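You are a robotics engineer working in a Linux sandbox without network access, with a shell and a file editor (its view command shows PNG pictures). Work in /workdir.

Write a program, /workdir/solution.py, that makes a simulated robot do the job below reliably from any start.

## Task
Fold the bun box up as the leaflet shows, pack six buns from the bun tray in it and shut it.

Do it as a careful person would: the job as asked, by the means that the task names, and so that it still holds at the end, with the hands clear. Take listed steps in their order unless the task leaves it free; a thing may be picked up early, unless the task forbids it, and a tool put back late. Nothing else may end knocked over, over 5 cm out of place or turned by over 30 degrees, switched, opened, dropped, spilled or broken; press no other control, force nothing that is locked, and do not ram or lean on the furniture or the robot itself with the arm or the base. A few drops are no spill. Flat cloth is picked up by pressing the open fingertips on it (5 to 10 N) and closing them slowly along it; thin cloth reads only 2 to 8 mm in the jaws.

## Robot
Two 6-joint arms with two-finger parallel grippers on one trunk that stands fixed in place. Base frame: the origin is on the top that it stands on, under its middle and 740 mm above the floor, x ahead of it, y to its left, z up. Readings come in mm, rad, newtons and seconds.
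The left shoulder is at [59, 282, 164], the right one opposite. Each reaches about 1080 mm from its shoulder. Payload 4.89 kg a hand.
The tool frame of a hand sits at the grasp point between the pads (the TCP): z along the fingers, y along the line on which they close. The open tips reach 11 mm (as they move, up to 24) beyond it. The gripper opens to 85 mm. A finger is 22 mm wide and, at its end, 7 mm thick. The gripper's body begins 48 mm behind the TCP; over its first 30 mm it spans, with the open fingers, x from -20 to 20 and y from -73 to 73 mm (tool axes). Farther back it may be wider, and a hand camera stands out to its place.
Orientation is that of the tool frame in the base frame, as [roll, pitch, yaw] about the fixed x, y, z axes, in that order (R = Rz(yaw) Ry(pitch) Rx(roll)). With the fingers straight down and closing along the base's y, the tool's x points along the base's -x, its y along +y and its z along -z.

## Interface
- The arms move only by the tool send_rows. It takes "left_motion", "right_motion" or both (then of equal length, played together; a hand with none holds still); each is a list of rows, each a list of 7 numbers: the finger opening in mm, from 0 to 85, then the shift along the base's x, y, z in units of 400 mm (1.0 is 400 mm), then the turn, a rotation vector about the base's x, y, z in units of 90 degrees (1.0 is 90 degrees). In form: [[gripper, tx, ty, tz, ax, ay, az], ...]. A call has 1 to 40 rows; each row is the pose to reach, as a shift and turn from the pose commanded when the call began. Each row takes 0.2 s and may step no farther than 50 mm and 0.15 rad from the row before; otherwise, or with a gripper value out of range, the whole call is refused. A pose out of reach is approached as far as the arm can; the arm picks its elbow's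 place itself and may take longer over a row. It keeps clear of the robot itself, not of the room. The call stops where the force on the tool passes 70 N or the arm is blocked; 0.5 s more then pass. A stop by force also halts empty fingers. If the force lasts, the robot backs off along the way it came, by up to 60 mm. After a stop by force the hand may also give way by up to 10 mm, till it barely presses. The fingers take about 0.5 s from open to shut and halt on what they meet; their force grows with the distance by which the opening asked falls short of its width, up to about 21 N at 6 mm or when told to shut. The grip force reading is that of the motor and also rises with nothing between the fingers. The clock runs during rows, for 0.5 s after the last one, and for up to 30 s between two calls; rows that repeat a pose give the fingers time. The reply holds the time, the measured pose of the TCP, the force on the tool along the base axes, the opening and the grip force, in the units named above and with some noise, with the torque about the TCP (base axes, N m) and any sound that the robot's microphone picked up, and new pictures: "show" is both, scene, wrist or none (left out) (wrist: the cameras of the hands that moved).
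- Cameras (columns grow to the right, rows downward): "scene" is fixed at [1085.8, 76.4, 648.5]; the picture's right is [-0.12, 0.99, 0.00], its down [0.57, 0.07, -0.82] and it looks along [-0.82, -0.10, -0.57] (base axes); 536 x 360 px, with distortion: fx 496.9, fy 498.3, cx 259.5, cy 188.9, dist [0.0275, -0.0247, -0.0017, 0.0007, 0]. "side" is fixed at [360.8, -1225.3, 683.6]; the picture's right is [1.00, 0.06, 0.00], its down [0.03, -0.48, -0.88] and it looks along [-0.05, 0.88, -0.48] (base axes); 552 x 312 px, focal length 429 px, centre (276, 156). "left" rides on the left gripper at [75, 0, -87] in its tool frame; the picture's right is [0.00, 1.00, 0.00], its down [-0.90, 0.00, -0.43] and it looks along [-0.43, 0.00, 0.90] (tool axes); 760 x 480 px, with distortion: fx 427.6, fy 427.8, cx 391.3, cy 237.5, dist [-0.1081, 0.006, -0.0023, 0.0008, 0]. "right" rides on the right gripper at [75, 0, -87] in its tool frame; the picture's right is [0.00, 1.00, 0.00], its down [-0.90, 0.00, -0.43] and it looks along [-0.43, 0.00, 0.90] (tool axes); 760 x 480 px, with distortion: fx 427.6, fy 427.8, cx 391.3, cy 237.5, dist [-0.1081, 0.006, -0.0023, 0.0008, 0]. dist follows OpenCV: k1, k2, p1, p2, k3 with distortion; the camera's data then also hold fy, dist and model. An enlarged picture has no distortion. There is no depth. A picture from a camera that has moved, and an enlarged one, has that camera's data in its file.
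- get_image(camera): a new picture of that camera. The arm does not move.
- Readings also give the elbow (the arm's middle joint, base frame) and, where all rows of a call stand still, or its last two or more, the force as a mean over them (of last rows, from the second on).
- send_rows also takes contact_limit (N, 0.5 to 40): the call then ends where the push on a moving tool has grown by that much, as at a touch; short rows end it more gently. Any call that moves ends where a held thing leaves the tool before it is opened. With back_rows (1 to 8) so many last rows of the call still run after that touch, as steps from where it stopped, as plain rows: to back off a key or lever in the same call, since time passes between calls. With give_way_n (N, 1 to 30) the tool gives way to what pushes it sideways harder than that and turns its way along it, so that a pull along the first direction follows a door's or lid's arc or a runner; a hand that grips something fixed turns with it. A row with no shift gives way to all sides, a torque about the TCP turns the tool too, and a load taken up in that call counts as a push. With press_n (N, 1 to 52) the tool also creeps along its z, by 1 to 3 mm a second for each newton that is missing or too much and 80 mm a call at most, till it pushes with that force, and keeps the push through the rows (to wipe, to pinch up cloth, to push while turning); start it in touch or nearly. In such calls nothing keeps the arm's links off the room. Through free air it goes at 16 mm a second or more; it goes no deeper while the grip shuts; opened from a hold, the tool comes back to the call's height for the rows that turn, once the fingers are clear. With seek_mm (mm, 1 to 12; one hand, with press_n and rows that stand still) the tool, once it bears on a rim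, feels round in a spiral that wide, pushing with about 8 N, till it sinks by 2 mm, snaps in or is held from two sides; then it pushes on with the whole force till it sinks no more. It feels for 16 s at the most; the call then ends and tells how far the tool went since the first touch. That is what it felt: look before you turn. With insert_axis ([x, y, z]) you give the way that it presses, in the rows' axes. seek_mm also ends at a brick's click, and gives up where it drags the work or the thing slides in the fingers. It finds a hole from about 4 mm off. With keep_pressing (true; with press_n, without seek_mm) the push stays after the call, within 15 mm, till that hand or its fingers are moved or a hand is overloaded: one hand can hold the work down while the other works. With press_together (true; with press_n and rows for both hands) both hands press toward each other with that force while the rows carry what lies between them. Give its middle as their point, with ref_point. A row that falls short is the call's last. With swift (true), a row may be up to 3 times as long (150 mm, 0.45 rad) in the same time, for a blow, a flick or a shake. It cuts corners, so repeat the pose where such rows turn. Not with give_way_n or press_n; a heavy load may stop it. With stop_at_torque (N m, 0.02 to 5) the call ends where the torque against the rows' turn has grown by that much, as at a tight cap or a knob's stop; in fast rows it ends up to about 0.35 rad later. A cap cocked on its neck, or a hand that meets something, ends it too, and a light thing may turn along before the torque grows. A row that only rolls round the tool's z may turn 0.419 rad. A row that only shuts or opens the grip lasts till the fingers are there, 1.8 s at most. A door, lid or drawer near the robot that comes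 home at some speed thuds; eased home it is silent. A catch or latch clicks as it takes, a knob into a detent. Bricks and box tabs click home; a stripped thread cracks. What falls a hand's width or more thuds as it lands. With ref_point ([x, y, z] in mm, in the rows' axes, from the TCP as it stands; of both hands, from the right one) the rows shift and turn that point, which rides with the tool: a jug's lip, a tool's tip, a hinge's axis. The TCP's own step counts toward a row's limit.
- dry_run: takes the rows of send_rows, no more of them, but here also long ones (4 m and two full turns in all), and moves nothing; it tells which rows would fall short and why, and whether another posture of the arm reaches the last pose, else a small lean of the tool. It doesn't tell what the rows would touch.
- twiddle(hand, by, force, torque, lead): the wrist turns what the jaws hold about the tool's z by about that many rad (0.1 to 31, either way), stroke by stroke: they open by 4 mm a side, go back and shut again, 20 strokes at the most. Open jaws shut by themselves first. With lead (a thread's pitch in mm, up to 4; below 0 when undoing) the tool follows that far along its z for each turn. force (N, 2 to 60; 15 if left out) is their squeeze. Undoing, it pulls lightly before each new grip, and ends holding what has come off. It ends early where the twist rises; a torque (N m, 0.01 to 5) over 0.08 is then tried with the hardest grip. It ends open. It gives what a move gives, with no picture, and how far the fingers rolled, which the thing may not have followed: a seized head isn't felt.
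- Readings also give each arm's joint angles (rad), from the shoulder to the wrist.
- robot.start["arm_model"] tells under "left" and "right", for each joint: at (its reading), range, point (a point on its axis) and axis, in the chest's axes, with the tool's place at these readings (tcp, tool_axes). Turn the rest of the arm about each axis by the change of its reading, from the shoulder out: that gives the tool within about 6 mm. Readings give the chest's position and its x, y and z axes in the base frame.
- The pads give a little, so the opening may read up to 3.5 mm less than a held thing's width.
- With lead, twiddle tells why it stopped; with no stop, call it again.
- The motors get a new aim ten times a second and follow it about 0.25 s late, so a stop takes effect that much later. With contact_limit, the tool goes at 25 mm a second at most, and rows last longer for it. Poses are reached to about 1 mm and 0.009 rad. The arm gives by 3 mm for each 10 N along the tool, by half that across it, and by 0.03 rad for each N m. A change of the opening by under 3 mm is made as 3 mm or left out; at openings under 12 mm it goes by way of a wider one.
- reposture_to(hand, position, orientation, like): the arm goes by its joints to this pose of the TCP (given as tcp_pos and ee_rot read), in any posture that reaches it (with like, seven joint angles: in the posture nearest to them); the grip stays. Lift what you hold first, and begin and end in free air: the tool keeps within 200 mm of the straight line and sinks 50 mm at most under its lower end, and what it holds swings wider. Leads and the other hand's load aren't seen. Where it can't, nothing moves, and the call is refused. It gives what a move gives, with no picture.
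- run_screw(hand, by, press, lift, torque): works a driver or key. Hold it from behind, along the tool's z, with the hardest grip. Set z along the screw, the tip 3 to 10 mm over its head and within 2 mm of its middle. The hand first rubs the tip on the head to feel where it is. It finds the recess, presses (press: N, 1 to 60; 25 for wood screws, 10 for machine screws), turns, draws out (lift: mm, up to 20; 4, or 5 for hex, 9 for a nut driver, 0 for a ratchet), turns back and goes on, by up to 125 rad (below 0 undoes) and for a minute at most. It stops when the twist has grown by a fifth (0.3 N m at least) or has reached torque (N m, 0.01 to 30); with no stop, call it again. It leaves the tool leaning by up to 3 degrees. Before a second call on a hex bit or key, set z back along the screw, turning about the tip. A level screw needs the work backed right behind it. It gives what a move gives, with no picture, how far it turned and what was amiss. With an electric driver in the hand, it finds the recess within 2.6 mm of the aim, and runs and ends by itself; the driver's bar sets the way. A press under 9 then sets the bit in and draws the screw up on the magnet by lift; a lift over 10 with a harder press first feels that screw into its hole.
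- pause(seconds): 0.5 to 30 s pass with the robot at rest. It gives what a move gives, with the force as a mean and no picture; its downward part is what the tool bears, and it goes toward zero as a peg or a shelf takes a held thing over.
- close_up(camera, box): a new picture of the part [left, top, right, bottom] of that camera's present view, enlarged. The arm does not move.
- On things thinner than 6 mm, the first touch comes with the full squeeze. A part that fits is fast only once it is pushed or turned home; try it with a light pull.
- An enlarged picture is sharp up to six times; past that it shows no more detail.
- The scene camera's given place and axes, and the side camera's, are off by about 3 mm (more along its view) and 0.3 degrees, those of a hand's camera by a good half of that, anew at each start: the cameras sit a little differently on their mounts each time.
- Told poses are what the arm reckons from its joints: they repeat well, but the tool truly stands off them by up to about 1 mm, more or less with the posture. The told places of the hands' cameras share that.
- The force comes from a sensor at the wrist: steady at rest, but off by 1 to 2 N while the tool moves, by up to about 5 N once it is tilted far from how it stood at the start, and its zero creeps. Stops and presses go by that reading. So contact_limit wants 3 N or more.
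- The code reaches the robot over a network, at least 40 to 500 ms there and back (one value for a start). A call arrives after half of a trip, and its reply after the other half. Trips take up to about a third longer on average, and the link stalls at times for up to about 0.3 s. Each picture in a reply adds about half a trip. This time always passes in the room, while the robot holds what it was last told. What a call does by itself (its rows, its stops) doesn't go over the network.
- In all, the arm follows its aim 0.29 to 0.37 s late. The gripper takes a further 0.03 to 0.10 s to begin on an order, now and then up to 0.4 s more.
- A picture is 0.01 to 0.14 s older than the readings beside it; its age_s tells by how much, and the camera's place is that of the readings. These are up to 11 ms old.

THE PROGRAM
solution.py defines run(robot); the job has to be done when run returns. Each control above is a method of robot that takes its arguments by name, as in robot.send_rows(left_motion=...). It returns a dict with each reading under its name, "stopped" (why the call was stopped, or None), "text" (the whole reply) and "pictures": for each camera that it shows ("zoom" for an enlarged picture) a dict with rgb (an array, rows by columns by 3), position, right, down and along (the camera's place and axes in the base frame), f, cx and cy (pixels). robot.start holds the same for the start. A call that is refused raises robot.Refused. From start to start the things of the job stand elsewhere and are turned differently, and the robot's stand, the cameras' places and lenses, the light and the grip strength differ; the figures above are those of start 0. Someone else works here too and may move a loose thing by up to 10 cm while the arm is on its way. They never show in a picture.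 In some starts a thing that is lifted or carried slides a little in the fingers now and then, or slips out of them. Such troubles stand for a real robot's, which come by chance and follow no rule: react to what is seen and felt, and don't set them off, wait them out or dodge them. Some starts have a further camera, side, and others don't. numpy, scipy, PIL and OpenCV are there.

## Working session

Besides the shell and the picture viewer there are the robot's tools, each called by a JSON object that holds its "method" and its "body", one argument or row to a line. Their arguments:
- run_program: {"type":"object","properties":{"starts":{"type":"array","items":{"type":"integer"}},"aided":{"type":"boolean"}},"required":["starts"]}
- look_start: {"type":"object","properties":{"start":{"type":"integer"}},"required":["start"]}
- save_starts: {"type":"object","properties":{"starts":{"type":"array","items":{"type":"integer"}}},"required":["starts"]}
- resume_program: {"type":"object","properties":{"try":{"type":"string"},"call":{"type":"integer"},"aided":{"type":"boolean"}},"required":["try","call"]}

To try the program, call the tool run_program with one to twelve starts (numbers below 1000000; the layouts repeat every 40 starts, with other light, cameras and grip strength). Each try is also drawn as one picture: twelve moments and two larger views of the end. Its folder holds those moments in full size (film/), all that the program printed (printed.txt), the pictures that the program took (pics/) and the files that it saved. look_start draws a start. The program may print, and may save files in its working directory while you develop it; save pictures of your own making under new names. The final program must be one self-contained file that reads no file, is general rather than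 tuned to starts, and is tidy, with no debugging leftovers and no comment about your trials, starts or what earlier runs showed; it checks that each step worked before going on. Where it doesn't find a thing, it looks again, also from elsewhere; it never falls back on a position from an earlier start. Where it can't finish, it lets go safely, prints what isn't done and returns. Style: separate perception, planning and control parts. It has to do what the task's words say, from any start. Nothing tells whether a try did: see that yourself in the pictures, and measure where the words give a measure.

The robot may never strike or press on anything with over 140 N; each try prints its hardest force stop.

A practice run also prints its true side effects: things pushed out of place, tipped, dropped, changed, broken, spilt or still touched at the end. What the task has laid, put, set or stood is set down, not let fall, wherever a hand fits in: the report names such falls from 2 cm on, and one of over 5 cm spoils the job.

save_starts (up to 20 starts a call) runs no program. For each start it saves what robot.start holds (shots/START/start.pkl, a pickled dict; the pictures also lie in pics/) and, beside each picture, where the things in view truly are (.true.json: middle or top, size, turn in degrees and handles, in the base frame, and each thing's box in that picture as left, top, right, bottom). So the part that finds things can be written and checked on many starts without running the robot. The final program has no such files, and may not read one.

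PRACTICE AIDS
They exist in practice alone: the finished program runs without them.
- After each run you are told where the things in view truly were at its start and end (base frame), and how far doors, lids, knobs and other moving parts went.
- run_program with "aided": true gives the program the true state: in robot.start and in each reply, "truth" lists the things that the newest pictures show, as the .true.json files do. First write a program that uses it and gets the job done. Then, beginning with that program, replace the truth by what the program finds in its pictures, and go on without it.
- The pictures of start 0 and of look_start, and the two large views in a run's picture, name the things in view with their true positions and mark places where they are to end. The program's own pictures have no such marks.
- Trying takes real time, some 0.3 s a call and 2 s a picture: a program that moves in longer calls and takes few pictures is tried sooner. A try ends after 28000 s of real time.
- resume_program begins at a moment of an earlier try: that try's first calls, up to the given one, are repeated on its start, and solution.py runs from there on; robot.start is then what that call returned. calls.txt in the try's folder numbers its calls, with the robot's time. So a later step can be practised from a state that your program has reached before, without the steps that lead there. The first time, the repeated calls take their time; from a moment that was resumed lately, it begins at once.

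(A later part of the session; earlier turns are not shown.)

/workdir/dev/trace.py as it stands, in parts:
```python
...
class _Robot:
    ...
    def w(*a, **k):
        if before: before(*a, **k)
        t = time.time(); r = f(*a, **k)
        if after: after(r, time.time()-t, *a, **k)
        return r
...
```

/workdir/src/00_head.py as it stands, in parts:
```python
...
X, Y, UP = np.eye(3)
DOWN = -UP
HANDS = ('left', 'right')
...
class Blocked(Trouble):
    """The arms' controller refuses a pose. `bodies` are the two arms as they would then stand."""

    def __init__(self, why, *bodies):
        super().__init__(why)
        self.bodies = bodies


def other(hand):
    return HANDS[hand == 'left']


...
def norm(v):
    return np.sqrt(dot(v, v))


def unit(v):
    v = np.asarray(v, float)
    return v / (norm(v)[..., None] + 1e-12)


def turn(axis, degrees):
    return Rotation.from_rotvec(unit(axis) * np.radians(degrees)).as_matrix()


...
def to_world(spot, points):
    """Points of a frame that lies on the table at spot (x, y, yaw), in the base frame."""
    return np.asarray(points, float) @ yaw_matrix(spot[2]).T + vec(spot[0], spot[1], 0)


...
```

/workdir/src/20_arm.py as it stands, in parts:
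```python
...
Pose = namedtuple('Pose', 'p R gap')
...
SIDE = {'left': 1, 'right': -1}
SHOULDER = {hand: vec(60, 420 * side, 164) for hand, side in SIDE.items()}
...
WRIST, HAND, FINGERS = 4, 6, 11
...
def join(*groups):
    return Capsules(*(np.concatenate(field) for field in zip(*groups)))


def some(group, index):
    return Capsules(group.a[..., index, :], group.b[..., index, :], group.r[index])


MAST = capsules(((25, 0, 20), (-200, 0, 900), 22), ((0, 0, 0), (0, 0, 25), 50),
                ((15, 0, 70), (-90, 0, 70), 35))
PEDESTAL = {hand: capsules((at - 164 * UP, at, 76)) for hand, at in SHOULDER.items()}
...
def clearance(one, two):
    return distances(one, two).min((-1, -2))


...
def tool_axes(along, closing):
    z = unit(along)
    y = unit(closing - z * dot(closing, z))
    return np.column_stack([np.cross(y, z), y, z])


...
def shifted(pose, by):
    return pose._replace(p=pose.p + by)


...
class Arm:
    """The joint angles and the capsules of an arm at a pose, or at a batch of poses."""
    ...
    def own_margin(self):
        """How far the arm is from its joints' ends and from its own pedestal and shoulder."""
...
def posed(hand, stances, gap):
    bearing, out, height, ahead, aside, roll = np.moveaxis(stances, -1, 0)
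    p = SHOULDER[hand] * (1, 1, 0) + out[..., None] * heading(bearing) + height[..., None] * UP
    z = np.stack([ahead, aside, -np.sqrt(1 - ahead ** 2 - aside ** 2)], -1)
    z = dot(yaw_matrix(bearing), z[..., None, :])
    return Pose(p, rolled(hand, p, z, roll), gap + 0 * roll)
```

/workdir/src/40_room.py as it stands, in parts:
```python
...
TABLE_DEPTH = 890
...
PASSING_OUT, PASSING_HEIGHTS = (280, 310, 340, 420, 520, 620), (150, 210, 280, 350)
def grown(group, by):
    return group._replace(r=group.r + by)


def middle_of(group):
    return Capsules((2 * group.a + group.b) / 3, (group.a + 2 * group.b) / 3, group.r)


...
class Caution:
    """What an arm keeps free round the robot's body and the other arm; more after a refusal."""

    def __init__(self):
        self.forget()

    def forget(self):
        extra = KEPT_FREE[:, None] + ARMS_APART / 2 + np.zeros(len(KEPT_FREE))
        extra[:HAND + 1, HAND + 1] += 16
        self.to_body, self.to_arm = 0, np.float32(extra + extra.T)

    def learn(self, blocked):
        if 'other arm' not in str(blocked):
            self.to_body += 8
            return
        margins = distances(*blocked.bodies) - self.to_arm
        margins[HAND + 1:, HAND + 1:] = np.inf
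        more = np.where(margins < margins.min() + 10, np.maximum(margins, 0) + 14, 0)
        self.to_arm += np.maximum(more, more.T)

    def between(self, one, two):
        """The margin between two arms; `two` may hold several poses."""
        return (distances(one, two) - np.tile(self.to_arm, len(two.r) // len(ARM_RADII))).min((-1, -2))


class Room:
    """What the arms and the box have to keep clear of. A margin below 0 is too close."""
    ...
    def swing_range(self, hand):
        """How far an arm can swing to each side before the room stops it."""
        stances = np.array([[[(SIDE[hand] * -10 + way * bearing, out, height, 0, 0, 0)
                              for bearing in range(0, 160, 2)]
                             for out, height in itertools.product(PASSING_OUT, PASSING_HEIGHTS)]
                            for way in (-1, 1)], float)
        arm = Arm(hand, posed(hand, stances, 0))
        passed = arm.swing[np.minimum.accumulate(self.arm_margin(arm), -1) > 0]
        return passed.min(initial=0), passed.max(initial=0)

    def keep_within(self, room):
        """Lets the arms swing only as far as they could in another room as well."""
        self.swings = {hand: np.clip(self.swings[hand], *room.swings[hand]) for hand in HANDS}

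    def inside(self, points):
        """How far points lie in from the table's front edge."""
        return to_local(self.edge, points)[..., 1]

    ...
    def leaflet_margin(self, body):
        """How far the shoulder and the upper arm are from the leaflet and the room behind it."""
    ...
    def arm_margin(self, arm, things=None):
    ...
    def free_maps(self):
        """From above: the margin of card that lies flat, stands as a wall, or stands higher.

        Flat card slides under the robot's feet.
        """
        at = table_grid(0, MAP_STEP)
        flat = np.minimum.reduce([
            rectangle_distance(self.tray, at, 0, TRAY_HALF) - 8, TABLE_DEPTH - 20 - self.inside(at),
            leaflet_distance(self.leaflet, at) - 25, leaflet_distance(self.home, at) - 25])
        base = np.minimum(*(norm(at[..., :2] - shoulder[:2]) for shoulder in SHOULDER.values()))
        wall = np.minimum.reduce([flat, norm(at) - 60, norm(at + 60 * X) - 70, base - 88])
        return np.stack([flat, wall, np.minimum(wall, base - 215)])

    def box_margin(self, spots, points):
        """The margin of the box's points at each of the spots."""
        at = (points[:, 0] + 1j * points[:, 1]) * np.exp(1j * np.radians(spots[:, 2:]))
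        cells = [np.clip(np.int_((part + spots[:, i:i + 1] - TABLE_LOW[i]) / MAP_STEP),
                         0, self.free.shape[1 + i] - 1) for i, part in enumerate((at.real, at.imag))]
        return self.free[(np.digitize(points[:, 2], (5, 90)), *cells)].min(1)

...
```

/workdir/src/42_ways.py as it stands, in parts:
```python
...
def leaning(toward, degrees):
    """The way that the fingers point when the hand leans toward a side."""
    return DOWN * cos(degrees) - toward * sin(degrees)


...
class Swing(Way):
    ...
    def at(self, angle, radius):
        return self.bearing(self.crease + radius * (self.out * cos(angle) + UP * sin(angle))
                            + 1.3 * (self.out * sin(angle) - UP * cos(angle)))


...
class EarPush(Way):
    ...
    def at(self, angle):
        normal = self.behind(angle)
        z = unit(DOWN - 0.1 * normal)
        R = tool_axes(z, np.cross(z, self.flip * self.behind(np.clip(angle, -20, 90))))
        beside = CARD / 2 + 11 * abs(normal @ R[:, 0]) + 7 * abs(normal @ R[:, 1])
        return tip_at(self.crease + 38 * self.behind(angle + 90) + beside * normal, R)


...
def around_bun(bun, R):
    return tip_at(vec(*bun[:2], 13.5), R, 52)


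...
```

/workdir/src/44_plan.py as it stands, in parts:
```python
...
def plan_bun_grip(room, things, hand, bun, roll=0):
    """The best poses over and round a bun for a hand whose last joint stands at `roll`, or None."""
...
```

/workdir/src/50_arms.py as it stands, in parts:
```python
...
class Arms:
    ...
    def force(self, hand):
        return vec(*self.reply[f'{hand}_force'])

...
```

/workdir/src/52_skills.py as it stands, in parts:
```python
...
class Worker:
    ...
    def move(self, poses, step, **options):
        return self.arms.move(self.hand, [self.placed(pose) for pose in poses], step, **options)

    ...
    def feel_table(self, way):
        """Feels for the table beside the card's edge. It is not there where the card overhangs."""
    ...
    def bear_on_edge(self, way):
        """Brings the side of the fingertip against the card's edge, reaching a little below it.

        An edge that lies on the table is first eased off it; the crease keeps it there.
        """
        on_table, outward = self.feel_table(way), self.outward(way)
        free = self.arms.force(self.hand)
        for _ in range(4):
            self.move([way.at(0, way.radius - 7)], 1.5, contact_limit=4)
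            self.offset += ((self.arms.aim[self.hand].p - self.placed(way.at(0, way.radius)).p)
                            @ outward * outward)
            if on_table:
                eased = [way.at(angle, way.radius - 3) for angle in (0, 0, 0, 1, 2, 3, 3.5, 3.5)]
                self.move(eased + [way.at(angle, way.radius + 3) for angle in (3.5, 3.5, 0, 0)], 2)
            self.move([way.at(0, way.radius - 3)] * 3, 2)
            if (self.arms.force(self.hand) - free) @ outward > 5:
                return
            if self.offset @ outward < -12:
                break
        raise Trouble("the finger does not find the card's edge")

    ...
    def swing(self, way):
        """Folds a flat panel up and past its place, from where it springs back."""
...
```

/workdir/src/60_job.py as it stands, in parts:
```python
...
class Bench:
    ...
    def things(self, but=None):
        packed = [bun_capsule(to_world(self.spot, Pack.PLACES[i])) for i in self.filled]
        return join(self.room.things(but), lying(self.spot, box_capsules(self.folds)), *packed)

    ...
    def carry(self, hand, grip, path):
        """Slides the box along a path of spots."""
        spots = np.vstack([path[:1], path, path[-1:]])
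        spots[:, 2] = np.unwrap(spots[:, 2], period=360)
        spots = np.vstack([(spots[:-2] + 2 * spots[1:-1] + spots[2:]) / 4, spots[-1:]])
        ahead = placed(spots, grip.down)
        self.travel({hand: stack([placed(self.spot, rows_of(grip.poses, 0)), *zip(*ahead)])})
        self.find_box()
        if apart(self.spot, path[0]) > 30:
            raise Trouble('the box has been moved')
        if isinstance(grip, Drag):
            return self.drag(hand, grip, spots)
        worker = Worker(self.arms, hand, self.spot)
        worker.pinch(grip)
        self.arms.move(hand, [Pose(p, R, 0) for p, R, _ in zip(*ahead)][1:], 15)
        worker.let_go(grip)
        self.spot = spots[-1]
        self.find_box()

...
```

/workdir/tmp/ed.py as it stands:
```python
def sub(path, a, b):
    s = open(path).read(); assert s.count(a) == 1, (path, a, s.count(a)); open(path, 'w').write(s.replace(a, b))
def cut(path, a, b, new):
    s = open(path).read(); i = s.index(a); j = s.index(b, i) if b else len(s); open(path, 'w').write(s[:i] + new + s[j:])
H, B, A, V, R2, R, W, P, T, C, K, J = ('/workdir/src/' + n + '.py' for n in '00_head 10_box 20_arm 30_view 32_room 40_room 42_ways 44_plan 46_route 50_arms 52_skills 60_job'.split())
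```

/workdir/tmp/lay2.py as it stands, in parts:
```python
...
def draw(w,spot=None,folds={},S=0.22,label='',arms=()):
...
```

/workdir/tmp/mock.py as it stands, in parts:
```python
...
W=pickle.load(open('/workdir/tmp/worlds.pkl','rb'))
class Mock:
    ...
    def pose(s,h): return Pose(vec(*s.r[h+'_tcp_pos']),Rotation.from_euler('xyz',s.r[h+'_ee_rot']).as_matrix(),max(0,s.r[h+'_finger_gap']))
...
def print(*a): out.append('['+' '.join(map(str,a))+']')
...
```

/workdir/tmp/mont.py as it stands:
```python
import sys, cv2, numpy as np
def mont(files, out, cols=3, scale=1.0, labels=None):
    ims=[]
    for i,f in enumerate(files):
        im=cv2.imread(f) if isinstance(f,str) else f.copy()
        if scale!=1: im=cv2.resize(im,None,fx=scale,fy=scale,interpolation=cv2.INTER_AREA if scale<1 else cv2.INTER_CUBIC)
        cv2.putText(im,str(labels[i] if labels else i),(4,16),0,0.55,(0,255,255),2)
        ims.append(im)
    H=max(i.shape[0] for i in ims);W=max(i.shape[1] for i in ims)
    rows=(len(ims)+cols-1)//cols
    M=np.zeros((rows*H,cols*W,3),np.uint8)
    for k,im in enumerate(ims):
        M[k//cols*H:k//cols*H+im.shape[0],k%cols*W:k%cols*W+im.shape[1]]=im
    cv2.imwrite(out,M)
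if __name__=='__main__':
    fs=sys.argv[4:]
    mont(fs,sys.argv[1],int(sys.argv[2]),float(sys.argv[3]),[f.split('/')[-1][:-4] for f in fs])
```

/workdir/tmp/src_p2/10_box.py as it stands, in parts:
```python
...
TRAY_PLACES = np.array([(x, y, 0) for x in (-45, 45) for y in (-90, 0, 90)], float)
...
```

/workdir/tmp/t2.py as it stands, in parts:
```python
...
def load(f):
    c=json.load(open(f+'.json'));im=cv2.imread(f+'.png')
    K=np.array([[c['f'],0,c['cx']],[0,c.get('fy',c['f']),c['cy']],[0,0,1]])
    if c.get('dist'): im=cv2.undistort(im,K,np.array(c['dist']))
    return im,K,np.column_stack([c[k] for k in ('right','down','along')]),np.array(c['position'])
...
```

```bash
cd /workdir/tmp && python3 - <<'E'
from ed import *
sub(K,'''        An edge that lies on the table is first eased off it; the crease keeps it there.
        """
        on_table, outward = self.feel_table(way), self.outward(way)
        free = self.arms.force(self.hand)
        for _ in range(4):
            self.move([way.at(0, way.radius - 7)], 1.5, contact_limit=4)
''','''        An edge that lies on the table is first eased off it; the crease keeps it there. One that
        overhangs is felt for with the very tip, as the finger is thicker above that.
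        """
        on_table, outward = self.feel_table(way), self.outward(way)
        free, rise = self.arms.force(self.hand), (0 if on_table else 1.8) * UP
        if not on_table:
            self.move([shifted(way.at(0, way.radius + 9), rise)] * 2, 3)
        for _ in range(4):
            self.move([shifted(way.at(0, way.radius - 7), rise)], 1.5, contact_limit=4)
''')
sub(K,'''for angle in (3.5, 3.5, 0, 0)], 2)
''','''for angle in (3.5, 3.5, 0, 0)], 2)
            else:
                self.move([way.at(0, way.radius + 2)] * 2, 2)
''')
sub(R,"wall = np.minimum.reduce([flat, norm(at) - 60, norm(at + 60 * X) - 70, base - 88])",
"""mast = [norm(at - x * X) - radius for x, radius in ((30, 45), (0, 60), (-60, 70))]
        wall = np.minimum.reduce([flat, *mast, base - 88])""")
sub(R,"return self.free[(np.digitize(points[:, 2], (5, 90)), *cells)].min(1)","return self.free[(np.digitize(points[:, 2], (5, 90)), *cells)].min(1) - self.caution.to_body / 2")
sub(R,'"""What an arm keeps free round the robot\'s body and the other arm; more after a refusal."""','"""What is kept free round the robot\'s body and between the arms; more once that was too little."""')
sub(J,"""        self.arms.move(hand, [Pose(p, R, 0) for p, R, _ in zip(*ahead)][1:], 15)
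""","""        if self.arms.move(hand, [Pose(p, R, 0) for p, R, _ in zip(*ahead)][1:], 15, contact_limit=15):
            raise Blocked('the box has caught on something')
""")
sub(H,'''"""The arms' controller refuses a pose. `bodies` are the two arms as they would then stand."""''','''"""A move cannot be made. If the controller refuses it, `bodies` are the arms as they would stand."""''')
E
cd .. && ./mkd && cat tmp/mock.py tmp/all.sh; cat tmp/lay2.py | head -40
```

```text
import sys,glob,pickle,time,traceback
for f in sorted(glob.glob('/workdir/src/*.py')): exec(compile(open(f).read(),f,'exec'),globals())
np.set_printoptions(precision=0,suppress=True,linewidth=200)
W=pickle.load(open('/workdir/tmp/worlds.pkl','rb'))
class Mock:
    class Refused(Exception): pass
    def __init__(s,n):
        s.r=dict(pickle.load(open(f'/workdir/shots/{n}/start.pkl','rb')));s.start=dict(s.r);s.rows=0;s.calls=0;s.worst=[];s.job=None
    def pose(s,h): return Pose(vec(*s.r[h+'_tcp_pos']),Rotation.from_euler('xyz',s.r[h+'_ee_rot']).as_matrix(),max(0,s.r[h+'_finger_gap']))
    def send_rows(s,**k):
        h='left' if 'left_motion' in k else 'right';M=np.array(k[h+'_motion']);p=s.pose(h);s.rows+=len(M);s.calls+=1
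        assert len(M)<=40
        P=Pose(p.p+M[:,1:4]*400,Rotation.from_rotvec(M[:,4:]*np.pi/2).as_matrix()@p.R,M[:,0])
        a=Arm(h,P);o=Caution().between(a.body,Arm(other(h),s.pose(other(h))).body).min()+8
        m=s.job.room.arm_margin(a,capsules(((0,0,-99),(0,0,-99),1))).min()
        if min(o,m)<-3: s.worst.append(f"{'/'.join([f.name for f in traceback.extract_stack()[:-1] if f.name not in ('call','move','fly')][-2:])}:{h[0]}:{o:.0f},{m:.0f}")
        s.r={**s.r,h+'_tcp_pos':P.p[-1],h+'_ee_rot':Rotation.from_matrix(P.R[-1]).as_euler('xyz'),h+'_finger_gap':M[-1,0],'text':'heard: click','stopped':None}
        return s.r
    def pause(s,seconds): s.rows+=seconds*5;return s.r
def survey(j):
    j.spot=vec(*w['box']);j.room=Room(w['edge'],w['leaflet'],w['tray'],list(to_world(w['tray'],TRAY_PLACES)),j.caution);j.arms.robot.job=j
Job.survey=survey
Job.find_box=lambda j,*a,**k:([],Fit(j.spot,a[0] if a else j.folds,1,1))
Job.find_leaflet=lambda j:j.go_to_rest()
shows_bun=lambda *a:1
Job.fit=lambda j,*a:Fit(j.spot,j.folds,1,1)
shows_rather=lambda *a:1
find_buns=lambda *a:list(job.room.buns)+[to_world(job.spot,Pack.PLACES[i]*(1,1,0)) for i in job.filled]
Arms.views=lambda *a:[None]
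Arms.holds=lambda *a:True
Worker.bear_on_edge=lambda w,way:w.lower(way.start)
Worker.snap_in=lambda w,way:setattr(w.arms,'heard','click')
Mock.dry_run=lambda s,**k:{'text':''}
Arms.force=lambda *a:np.zeros(3)
Arms.press=lambda *a,**k:None
_g=Arms.grip
Arms.grip=lambda a,h,g:max(_g(a,h,g),3)
_sl=Job.slide_leaflet
def sl(j,goal): out.append(f'L{norm(goal[:2]-j.room.leaflet[:2]):.0f}');_sl(j,goal)
Job.slide_leaflet=sl
MOST_TRIES=3
def short(n): return ''.join(w[0] for w in n.split())+(n[-3] if 'wing' in n else n[1] if ' ' not in n else '')
_c=Job.carry
def carry(j,hand,grip,path): out.append(f">{hand[0]}{'t' if grip.lean else ''}({path[-1][0]:.0f},{path[-1][1]:.0f},{wrap(path[-1][2]):.0f})");_c(j,hand,grip,path)
Job.carry=carry
_r=Job.get_ready
def ready(j):
    c=_r(j);out.append(f"{short(c.step.name)}{c.hand[0].upper()}");return c
Job.get_ready=ready
_m=Job.make_plan
Job.make_plan=lambda j:(out.append('P'),_m(j))[1]
import builtins
def print(*a): out.append('['+' '.join(map(str,a))+']')
if __name__=='__main__':
  for n in map(int,sys.argv[1:]):
    w=W[n];R=Mock(n);out=[];t=time.time();job=Job(R)
    try: job.work();job.tidy_up()
    except Trouble as e: out.append('FAIL '+str(e))
    except Exception: out.append(traceback.format_exc())
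    builtins.print(n,' '.join(out),f'| {R.calls} calls {R.rows/5+R.calls*.8:.0f}s sim, {time.time()-t:.0f}s cpu',R.worst,flush=True)
export OMP_NUM_THREADS=1 OPENBLAS_NUM_THREADS=1
cd /workdir; S=$1; shift; A=();B=(); i=0
for n in ${@:-$(seq 0 39)}; do if ((i++%2)); then B+=($n); else A+=($n); fi; done
python3 $S ${A[@]} > tmp/o0.txt 2>&1 & python3 $S ${B[@]} > tmp/o1.txt 2>&1; wait; cat tmp/o0.txt tmp/o1.txt | sort -s -n -k1,1
from P import *
W=pickle.load(open('/workdir/tmp/worlds.pkl','rb'))
def draw(w,spot=None,folds={},S=0.22,label='',arms=()):
    im=np.full((int(1150*S),int(1300*S),3),255,np.uint8)
    px=lambda P:np.int32(np.stack([(650-np.asarray(P)[...,1])*S,(750-np.asarray(P)[...,0])*S],-1))
    cv2.fillPoly(im,[px(to_world(w['edge'],[(-2000,0,0),(2000,0,0),(2000,890,0),(-2000,890,0)]))],(225,225,225))
    for s in box_solids(w['box'] if spot is None else spot,folds): cv2.polylines(im,[cv2.convexHull(px(s))],True,(30,90,160),1)
    cv2.polylines(im,[px(to_world(w['tray'],[(x*100,y*145,0) for x,y in((1,1),(1,-1),(-1,-1),(-1,1))]))],True,(0,140,0),1)
    cv2.polylines(im,[px(to_world(w['leaflet'],on_leaflet([(-215,0),(215,0),(215,310),(-215,310)])))],True,(200,0,200),1)
    for c,r in((SHOULDER['left'],75),(SHOULDER['right'],75),(vec(0,0,0),45)): cv2.circle(im,tuple(px(c)),int(r*S),(0,0,0),-1)
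    for c in SHOULDER.values(): cv2.circle(im,tuple(px(c)),int(255*S),(150,150,255),1)
    cv2.putText(im,label,(3,14),0,.5,(0,0,255),1);cv2.rectangle(im,(0,0),im.shape[1::-1],(0,0,0))
    return im
if __name__=='__main__':
    ims=[draw(W[i],label=str(i),S=.17) for i in range(40)]
    cv2.imwrite('/workdir/tmp/a.png',np.vstack([np.hstack(ims[i:i+8]) for i in range(0,40,8)]))
```

```bash
cd /workdir && cat > tmp/l25.py <<'E'
import sys; sys.path.insert(0,'/workdir/tmp')
from lay2 import *
cv2.imwrite('/workdir/tmp/a.png',np.hstack([draw(W[i],label=str(i),S=.45) for i in (25,37)]))
print(W[25],W[37])
E
python3 tmp/l25.py; time python3 tmp/mock.py 25
```

```text
{'box': array([ 183., -227.,  -63.]), 'tray': array([ 378., -494.,   80.]), 'leaflet': array([511.4, -59.8, -51.6]), 'edge': array([-240.9, -240.9,  -45. ]), 'start': {'left': (array([561.2,  -4.9, 238. ]), array([[-1., -0., -0.],
       [-0.,  1.,  0.],
       [ 0.,  0., -1.]]), 85.3), 'right': (array([ 414.6, -449.5,  250.8]), array([[-1., -0., -0.],
       [-0.,  1.,  0.],
       [ 0.,  0., -1.]]), 85.3)}} {'box': array([ 13., 164., -93.]), 'tray': array([ 190., -186.,  100.]), 'leaflet': array([437.7,  72.1, -90.4]), 'edge': array([-133.8,   -0. ,  -90. ]), 'start': {'left': (array([472.3, -49.8, 246.7]), array([[-1.,  0., -0.],
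       [ 0.,  1., -0.],
       [ 0., -0., -1.]]), 85.2), 'right': (array([ 406.3, -575.3,  233.6]), array([[-1.,  0.,  0.],
       [ 0.,  1., -0.],
       [-0., -0., -1.]]), 85.2)}}
25 P [Trying again: there is no room for the next step.] P [Trying again: there is no room for the next step.] P FAIL there is no room for the next step | 4 calls 6s sim, 21s cpu ['<lambda>/grip:l:260,-219', '<lambda>/grip:l:260,-219']
real	0m21.775s
user	0m28.404s
sys	0m0.135s
```

View /workdir/tmp/a.png

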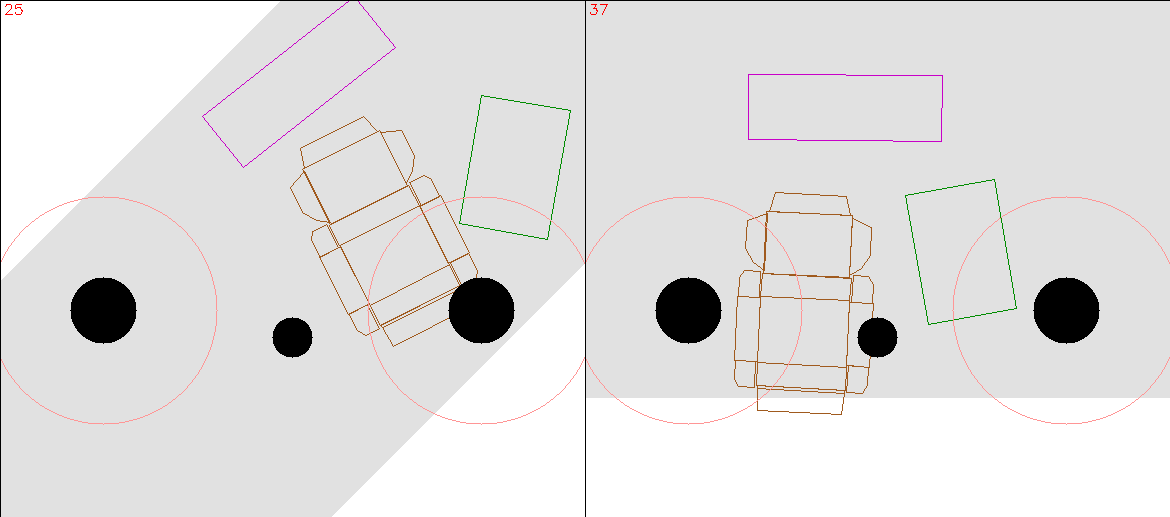

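```bash
cd /workdir && (bash tmp/all.sh tmp/mock.py $(seq 0 24) $(seq 26 39) > tmp/mock_all.txt 2>&1 &) ; ls shots/25 shots/25/pics; cat > tmp/l25.py <<'E'
exec(open('/workdir/tmp/P.py').read())
from mont import mont
W=pickle.load(open('/workdir/tmp/worlds.pkl','rb'));w=W[25]
room=Room(w['edge'],w['leaflet'],w['tray'],list(to_world(w['tray'],TRAY_PLACES)),Caution())
print(room.swings)
def parts(room,arm):
    body=arm.body
    depth = np.maximum(room.inside(body.a), room.inside(body.b)) + body.r
    fixed = join(grown(MAST, 10), grown(PEDESTAL[other(arm.hand)], 20))
    return dict(swing=arm.swing,own=arm.own_margin(),fixed=clearance(some(body, slice(2, None)), fixed),depth=TABLE_DEPTH-15-depth.max(-1),leaf=room.leaflet_margin(body),board=clearance(some(body, slice(2, HAND)), room.board),things=clearance(some(body, slice(HAND, None)), room.things()))
for h in HANDS:
    print(h,{k:np.round(v) for k,v in parts(room,Arm(h,Pose(*w['start'][h]))).items()})
for b in range(-10,-120,-15):
    print(b,{k:np.round(v) for k,v in parts(room,Arm('left',posed('left',np.array([(b,o,280,0,0,0) for o in (340,520)],float),0))).items()})
ims=[cv2.imread(f) for f in sorted(glob.glob('/workdir/shots/25/pics/*.png'))]
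mont(ims,'/workdir/tmp/a.png',2,0.8,['']*len(ims))
E
python3 tmp/l25.py
```

```text
shots/25:
pics
start.pkl

shots/25/pics:
000_left.json
000_left.png
000_left.true.json
000_right.json
000_right.png
000_right.true.json
000_scene.json
000_scene.png
000_scene.true.json
000_side.json
000_side.png
000_side.true.json
{'left': (np.float64(0.0), np.float64(0.0)), 'right': (np.float64(-153.46756014247237), np.float64(144.91733378725593))}
left {'swing': np.float64(-29.0), 'own': np.float64(64.0), 'fixed': np.float32(230.0), 'depth': np.float64(-7.0), 'leaf': np.float64(382.0), 'board': np.float32(138.0), 'things': np.float32(-22.0)}
right {'swing': np.float64(-27.0), 'own': np.float64(106.0), 'fixed': np.float32(150.0), 'depth': np.float64(501.0), 'leaf': np.float64(405.0), 'board': np.float32(431.0), 'things': np.float32(206.0)}
-10 {'swing': array([13.,  5.]), 'own': array([104.,  83.]), 'fixed': array([150., 253.], dtype=float32), 'depth': array([ -41., -161.]), 'leaf': array([299., 316.]), 'board': array([257., 223.], dtype=float32), 'things': array([127., 104.], dtype=float32)}
-25 {'swing': array([ -2., -10.]), 'own': array([104.,  83.]), 'fixed': array([191., 230.], dtype=float32), 'depth': array([  2., -83.]), 'leaf': array([332., 352.]), 'board': array([230., 189.], dtype=float32), 'things': array([102.,  -9.], dtype=float32)}
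-40 {'swing': array([-17., -25.]), 'own': array([104.,  83.]), 'fixed': array([246., 220.], dtype=float32), 'depth': array([47., 10.]), 'leaf': array([369., 390.]), 'board': array([238., 195.], dtype=float32), 'things': array([115.,  31.], dtype=float32)}
-55 {'swing': array([-32., -40.]), 'own': array([104.,  83.]), 'fixed': array([249., 224.], dtype=float32), 'depth': array([ 99., 113.]), 'leaf': array([399., 405.]), 'board': array([279., 208.], dtype=float32), 'things': array([172., 139.], dtype=float32)}
-70 {'swing': array([-47., -55.]), 'own': array([104.,  83.]), 'fixed': array([157., 192.], dtype=float32), 'depth': array([147., 156.]), 'leaf': array([409., 414.]), 'board': array([313., 259.], dtype=float32), 'things': array([241., 256.], dtype=float32)}
-85 {'swing': array([-62., -70.]), 'own': array([98., 83.]), 'fixed': array([70., 88.], dtype=float32), 'depth': array([101., 160.]), 'leaf': array([418., 423.]), 'board': array([341., 334.], dtype=float32), 'things': array([316., 366.], dtype=float32)}
-100 {'swing': array([-77., -85.]), 'own': array([83., 75.]), 'fixed': array([ 31., -23.], dtype=float32), 'depth': array([ 59., 158.]), 'leaf': array([426., 430.]), 'board': array([381., 417.], dtype=float32), 'things': array([392., 456.], dtype=float32)}
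-115 {'swing': array([ -92., -100.]), 'own': array([68., 60.]), 'fixed': array([ 40., -40.], dtype=float32), 'depth': array([ 20., 151.]), 'leaf': array([433., 436.]), 'board': array([426., 476.], dtype=float32), 'things': array([467., 564.], dtype=float32)}
```

View /workdir/tmp/a.png

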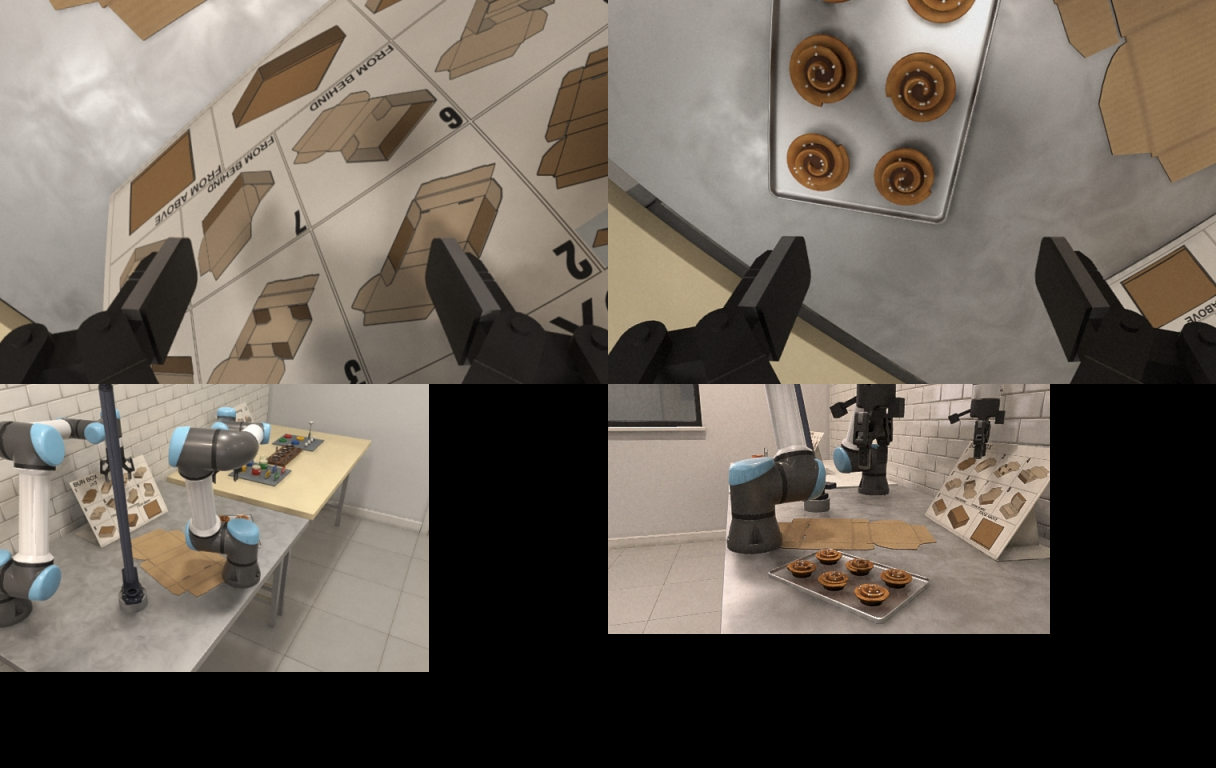

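```bash
cd /workdir/tmp && python3 - <<'E'
from ed import *
cut(R,"        stances = np.array([[[(SIDE[hand] * -10 + way","    def keep_within",'''        for inward in (10, 30, 50):
            stances = np.array([[[(way * bearing - SIDE[hand] * inward, out, height, 0, 0, 0)
                                  for bearing in range(0, 160, 2)]
                                 for out, height in itertools.product(PASSING_OUT, PASSING_HEIGHTS)]
                                for way in (-1, 1)], float)
            arm = Arm(hand, posed(hand, stances, 0))
            passed = arm.swing[np.minimum.accumulate(self.arm_margin(arm), -1) > 0]
            if len(passed):
                break
        return passed.min(initial=0), passed.max(initial=0)

''')
E
cd .. && ./mkd && sed -n 88,108p src/40_room.py && time OMP_NUM_THREADS=1 python3 tmp/mock.py 25
```

```text
                                               for v in np.linspace(20, LEAFLET_LENGTH - 15, 6)]))
        self.free = self.free_maps()
        self.swings = dict.fromkeys(HANDS, (-180, 180))
        self.swings = {hand: self.swing_range(hand) for hand in HANDS}

    def having(self, **changes):
        return Room(**{'edge': self.edge, 'leaflet': self.leaflet, 'tray': self.tray,
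                       'buns': self.buns, 'caution': self.caution, 'home': self.home, **changes})

    def swing_range(self, hand):
        """How far an arm can swing to each side before the room stops it."""
        for inward in (10, 30, 50):
            stances = np.array([[[(way * bearing - SIDE[hand] * inward, out, height, 0, 0, 0)
                                  for bearing in range(0, 160, 2)]
                                 for out, height in itertools.product(PASSING_OUT, PASSING_HEIGHTS)]
                                for way in (-1, 1)], float)
            arm = Arm(hand, posed(hand, stances, 0))
            passed = arm.swing[np.minimum.accumulate(self.arm_margin(arm), -1) > 0]
            if len(passed):
                break
        return passed.min(initial=0), passed.max(initial=0)
25 P lwL >l(158,-177,-38) rwR rbeR lbeR >l(158,-177,7) rfeL >l(208,-2,7) lfeR frR rwiL lwiL flL >l(208,-52,-13) baL buL buR buR buR buR [Trying again: no bun is within reach.] [Trying again: no bun is within reach.] FAIL no bun is within reach | 190 calls 641s sim, 61s cpu ['lower/lower:l:35,-14']
real	1m2.877s
user	0m37.278s
sys	0m3.241s
```

```bash
cd /workdir && cat > tmp/l25.py <<'E'
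exec(open('/workdir/tmp/P.py').read())
W=pickle.load(open('/workdir/tmp/worlds.pkl','rb'));w=W[25]
room=Room(w['edge'],w['leaflet'],w['tray'],list(to_world(w['tray'],TRAY_PLACES)),Caution())
def parts(room,arm):
    body=arm.body
    depth = np.maximum(room.inside(body.a), room.inside(body.b)) + body.r
    fixed = join(grown(MAST, 10), grown(PEDESTAL[other(arm.hand)], 20))
    return dict(swing=arm.swing,bend=arm.bend,own=arm.own_margin(),fixed=clearance(some(body, slice(2, None)), fixed),mast=clearance(middle_of(some(body, [WRIST - 1])), MAST) - 56,all=room.arm_margin(arm,room.board))
for b in room.buns:
    for h in HANDS:
        g=plan_bun_grip(room,room.things(b),h,b)
        print(b,h,round(norm(b-SHOULDER[h]*(1,1,0))),g is not None,{k:round(float(v)) for k,v in parts(room,Arm(h,around_bun(b,tool_axes(DOWN,Y)))).items()})
b=min(room.buns,key=lambda b:norm(b-SHOULDER['right']))
for h in HANDS:
  out=unit((b-SHOULDER[h])*(1,1,0))
  for t in (0,5,10,15,20,25):
    R=tool_axes(leaning(-out,t),np.cross(UP,out))
    print(h,t,[{k:round(float(v)) for k,v in parts(room,Arm(h,around_bun(b,R@turn(UP,a)))).items()} for a in (0,180)][0], [round(float(room.arm_margin(Arm(h,around_bun(b,R@turn(UP,a))),room.board))) for a in (0,180)])
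E
python3 tmp/l25.py
```

```text
[ 458.8 -553.9    0. ] left 1052 False {'swing': -60, 'bend': 0, 'own': -15, 'fixed': 72, 'mast': 256, 'all': -21}
[ 458.8 -553.9    0. ] right 421 True {'swing': -37, 'bend': 134, 'own': 77, 'fixed': 365, 'mast': 444, 'all': 56}
[ 370.2 -538.3    0. ] left 1007 False {'swing': -64, 'bend': 0, 'own': -15, 'fixed': 44, 'mast': 222, 'all': -21}
[ 370.2 -538.3    0. ] right 332 True {'swing': -45, 'bend': 147, 'own': 38, 'fixed': 295, 'mast': 366, 'all': 32}
[ 281.6 -522.7    0. ] left 968 False {'swing': -69, 'bend': 0, 'own': -15, 'fixed': 13, 'mast': 186, 'all': -21}
[ 281.6 -522.7    0. ] right 244 False {'swing': -58, 'bend': 159, 'own': 3, 'fixed': 180, 'mast': 245, 'all': -3}
[ 474.4 -465.3    0. ] left 978 False {'swing': -57, 'bend': 0, 'own': -15, 'fixed': 97, 'mast': 264, 'all': -21}
[ 474.4 -465.3    0. ] right 417 True {'swing': -25, 'bend': 135, 'own': 76, 'fixed': 329, 'mast': 426, 'all': 56}
[ 385.8 -449.7    0. ] left 929 False {'swing': -61, 'bend': 0, 'own': -15, 'fixed': 68, 'mast': 228, 'all': -21}
[ 385.8 -449.7    0. ] right 327 True {'swing': -29, 'bend': 148, 'own': 36, 'fixed': 255, 'mast': 356, 'all': 30}
[ 297.2 -434.1    0. ] left 886 True {'swing': -66, 'bend': 33, 'own': 18, 'fixed': 39, 'mast': 197, 'all': 12}
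[ 297.2 -434.1    0. ] right 238 False {'swing': -38, 'bend': 160, 'own': 1, 'fixed': 127, 'mast': 250, 'all': -5}
left 0 {'swing': -66, 'bend': 33, 'own': 18, 'fixed': 48, 'mast': 197, 'all': 12} [12, -13]
left 5 {'swing': -66, 'bend': 43, 'own': 28, 'fixed': 53, 'mast': 194, 'all': 22} [22, -12]
left 10 {'swing': -65, 'bend': 51, 'own': 36, 'fixed': 56, 'mast': 191, 'all': 30} [30, -12]
left 15 {'swing': -65, 'bend': 58, 'own': 43, 'fixed': 60, 'mast': 188, 'all': 37} [37, -12]
left 20 {'swing': -65, 'bend': 64, 'own': 49, 'fixed': 63, 'mast': 185, 'all': 43} [43, -12]
left 25 {'swing': -65, 'bend': 69, 'own': 54, 'fixed': 62, 'mast': 183, 'all': 48} [48, -12]
right 0 {'swing': -38, 'bend': 160, 'own': 1, 'fixed': 127, 'mast': 250, 'all': -5} [-5, -5]
right 5 {'swing': -42, 'bend': 163, 'own': -18, 'fixed': 88, 'mast': 215, 'all': -24} [-24, -24]
right 10 {'swing': -47, 'bend': 166, 'own': -38, 'fixed': 37, 'mast': 169, 'all': -44} [-44, -44]
right 15 {'swing': -55, 'bend': 169, 'own': -53, 'fixed': -33, 'mast': 105, 'all': -59} [-59, -59]
right 20 {'swing': -68, 'bend': 169, 'own': -52, 'fixed': -85, 'mast': 30, 'all': -85} [-85, -85]
right 25 {'swing': -86, 'bend': 164, 'own': -101, 'fixed': -58, 'mast': 0, 'all': -107} [-107, -107]
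```

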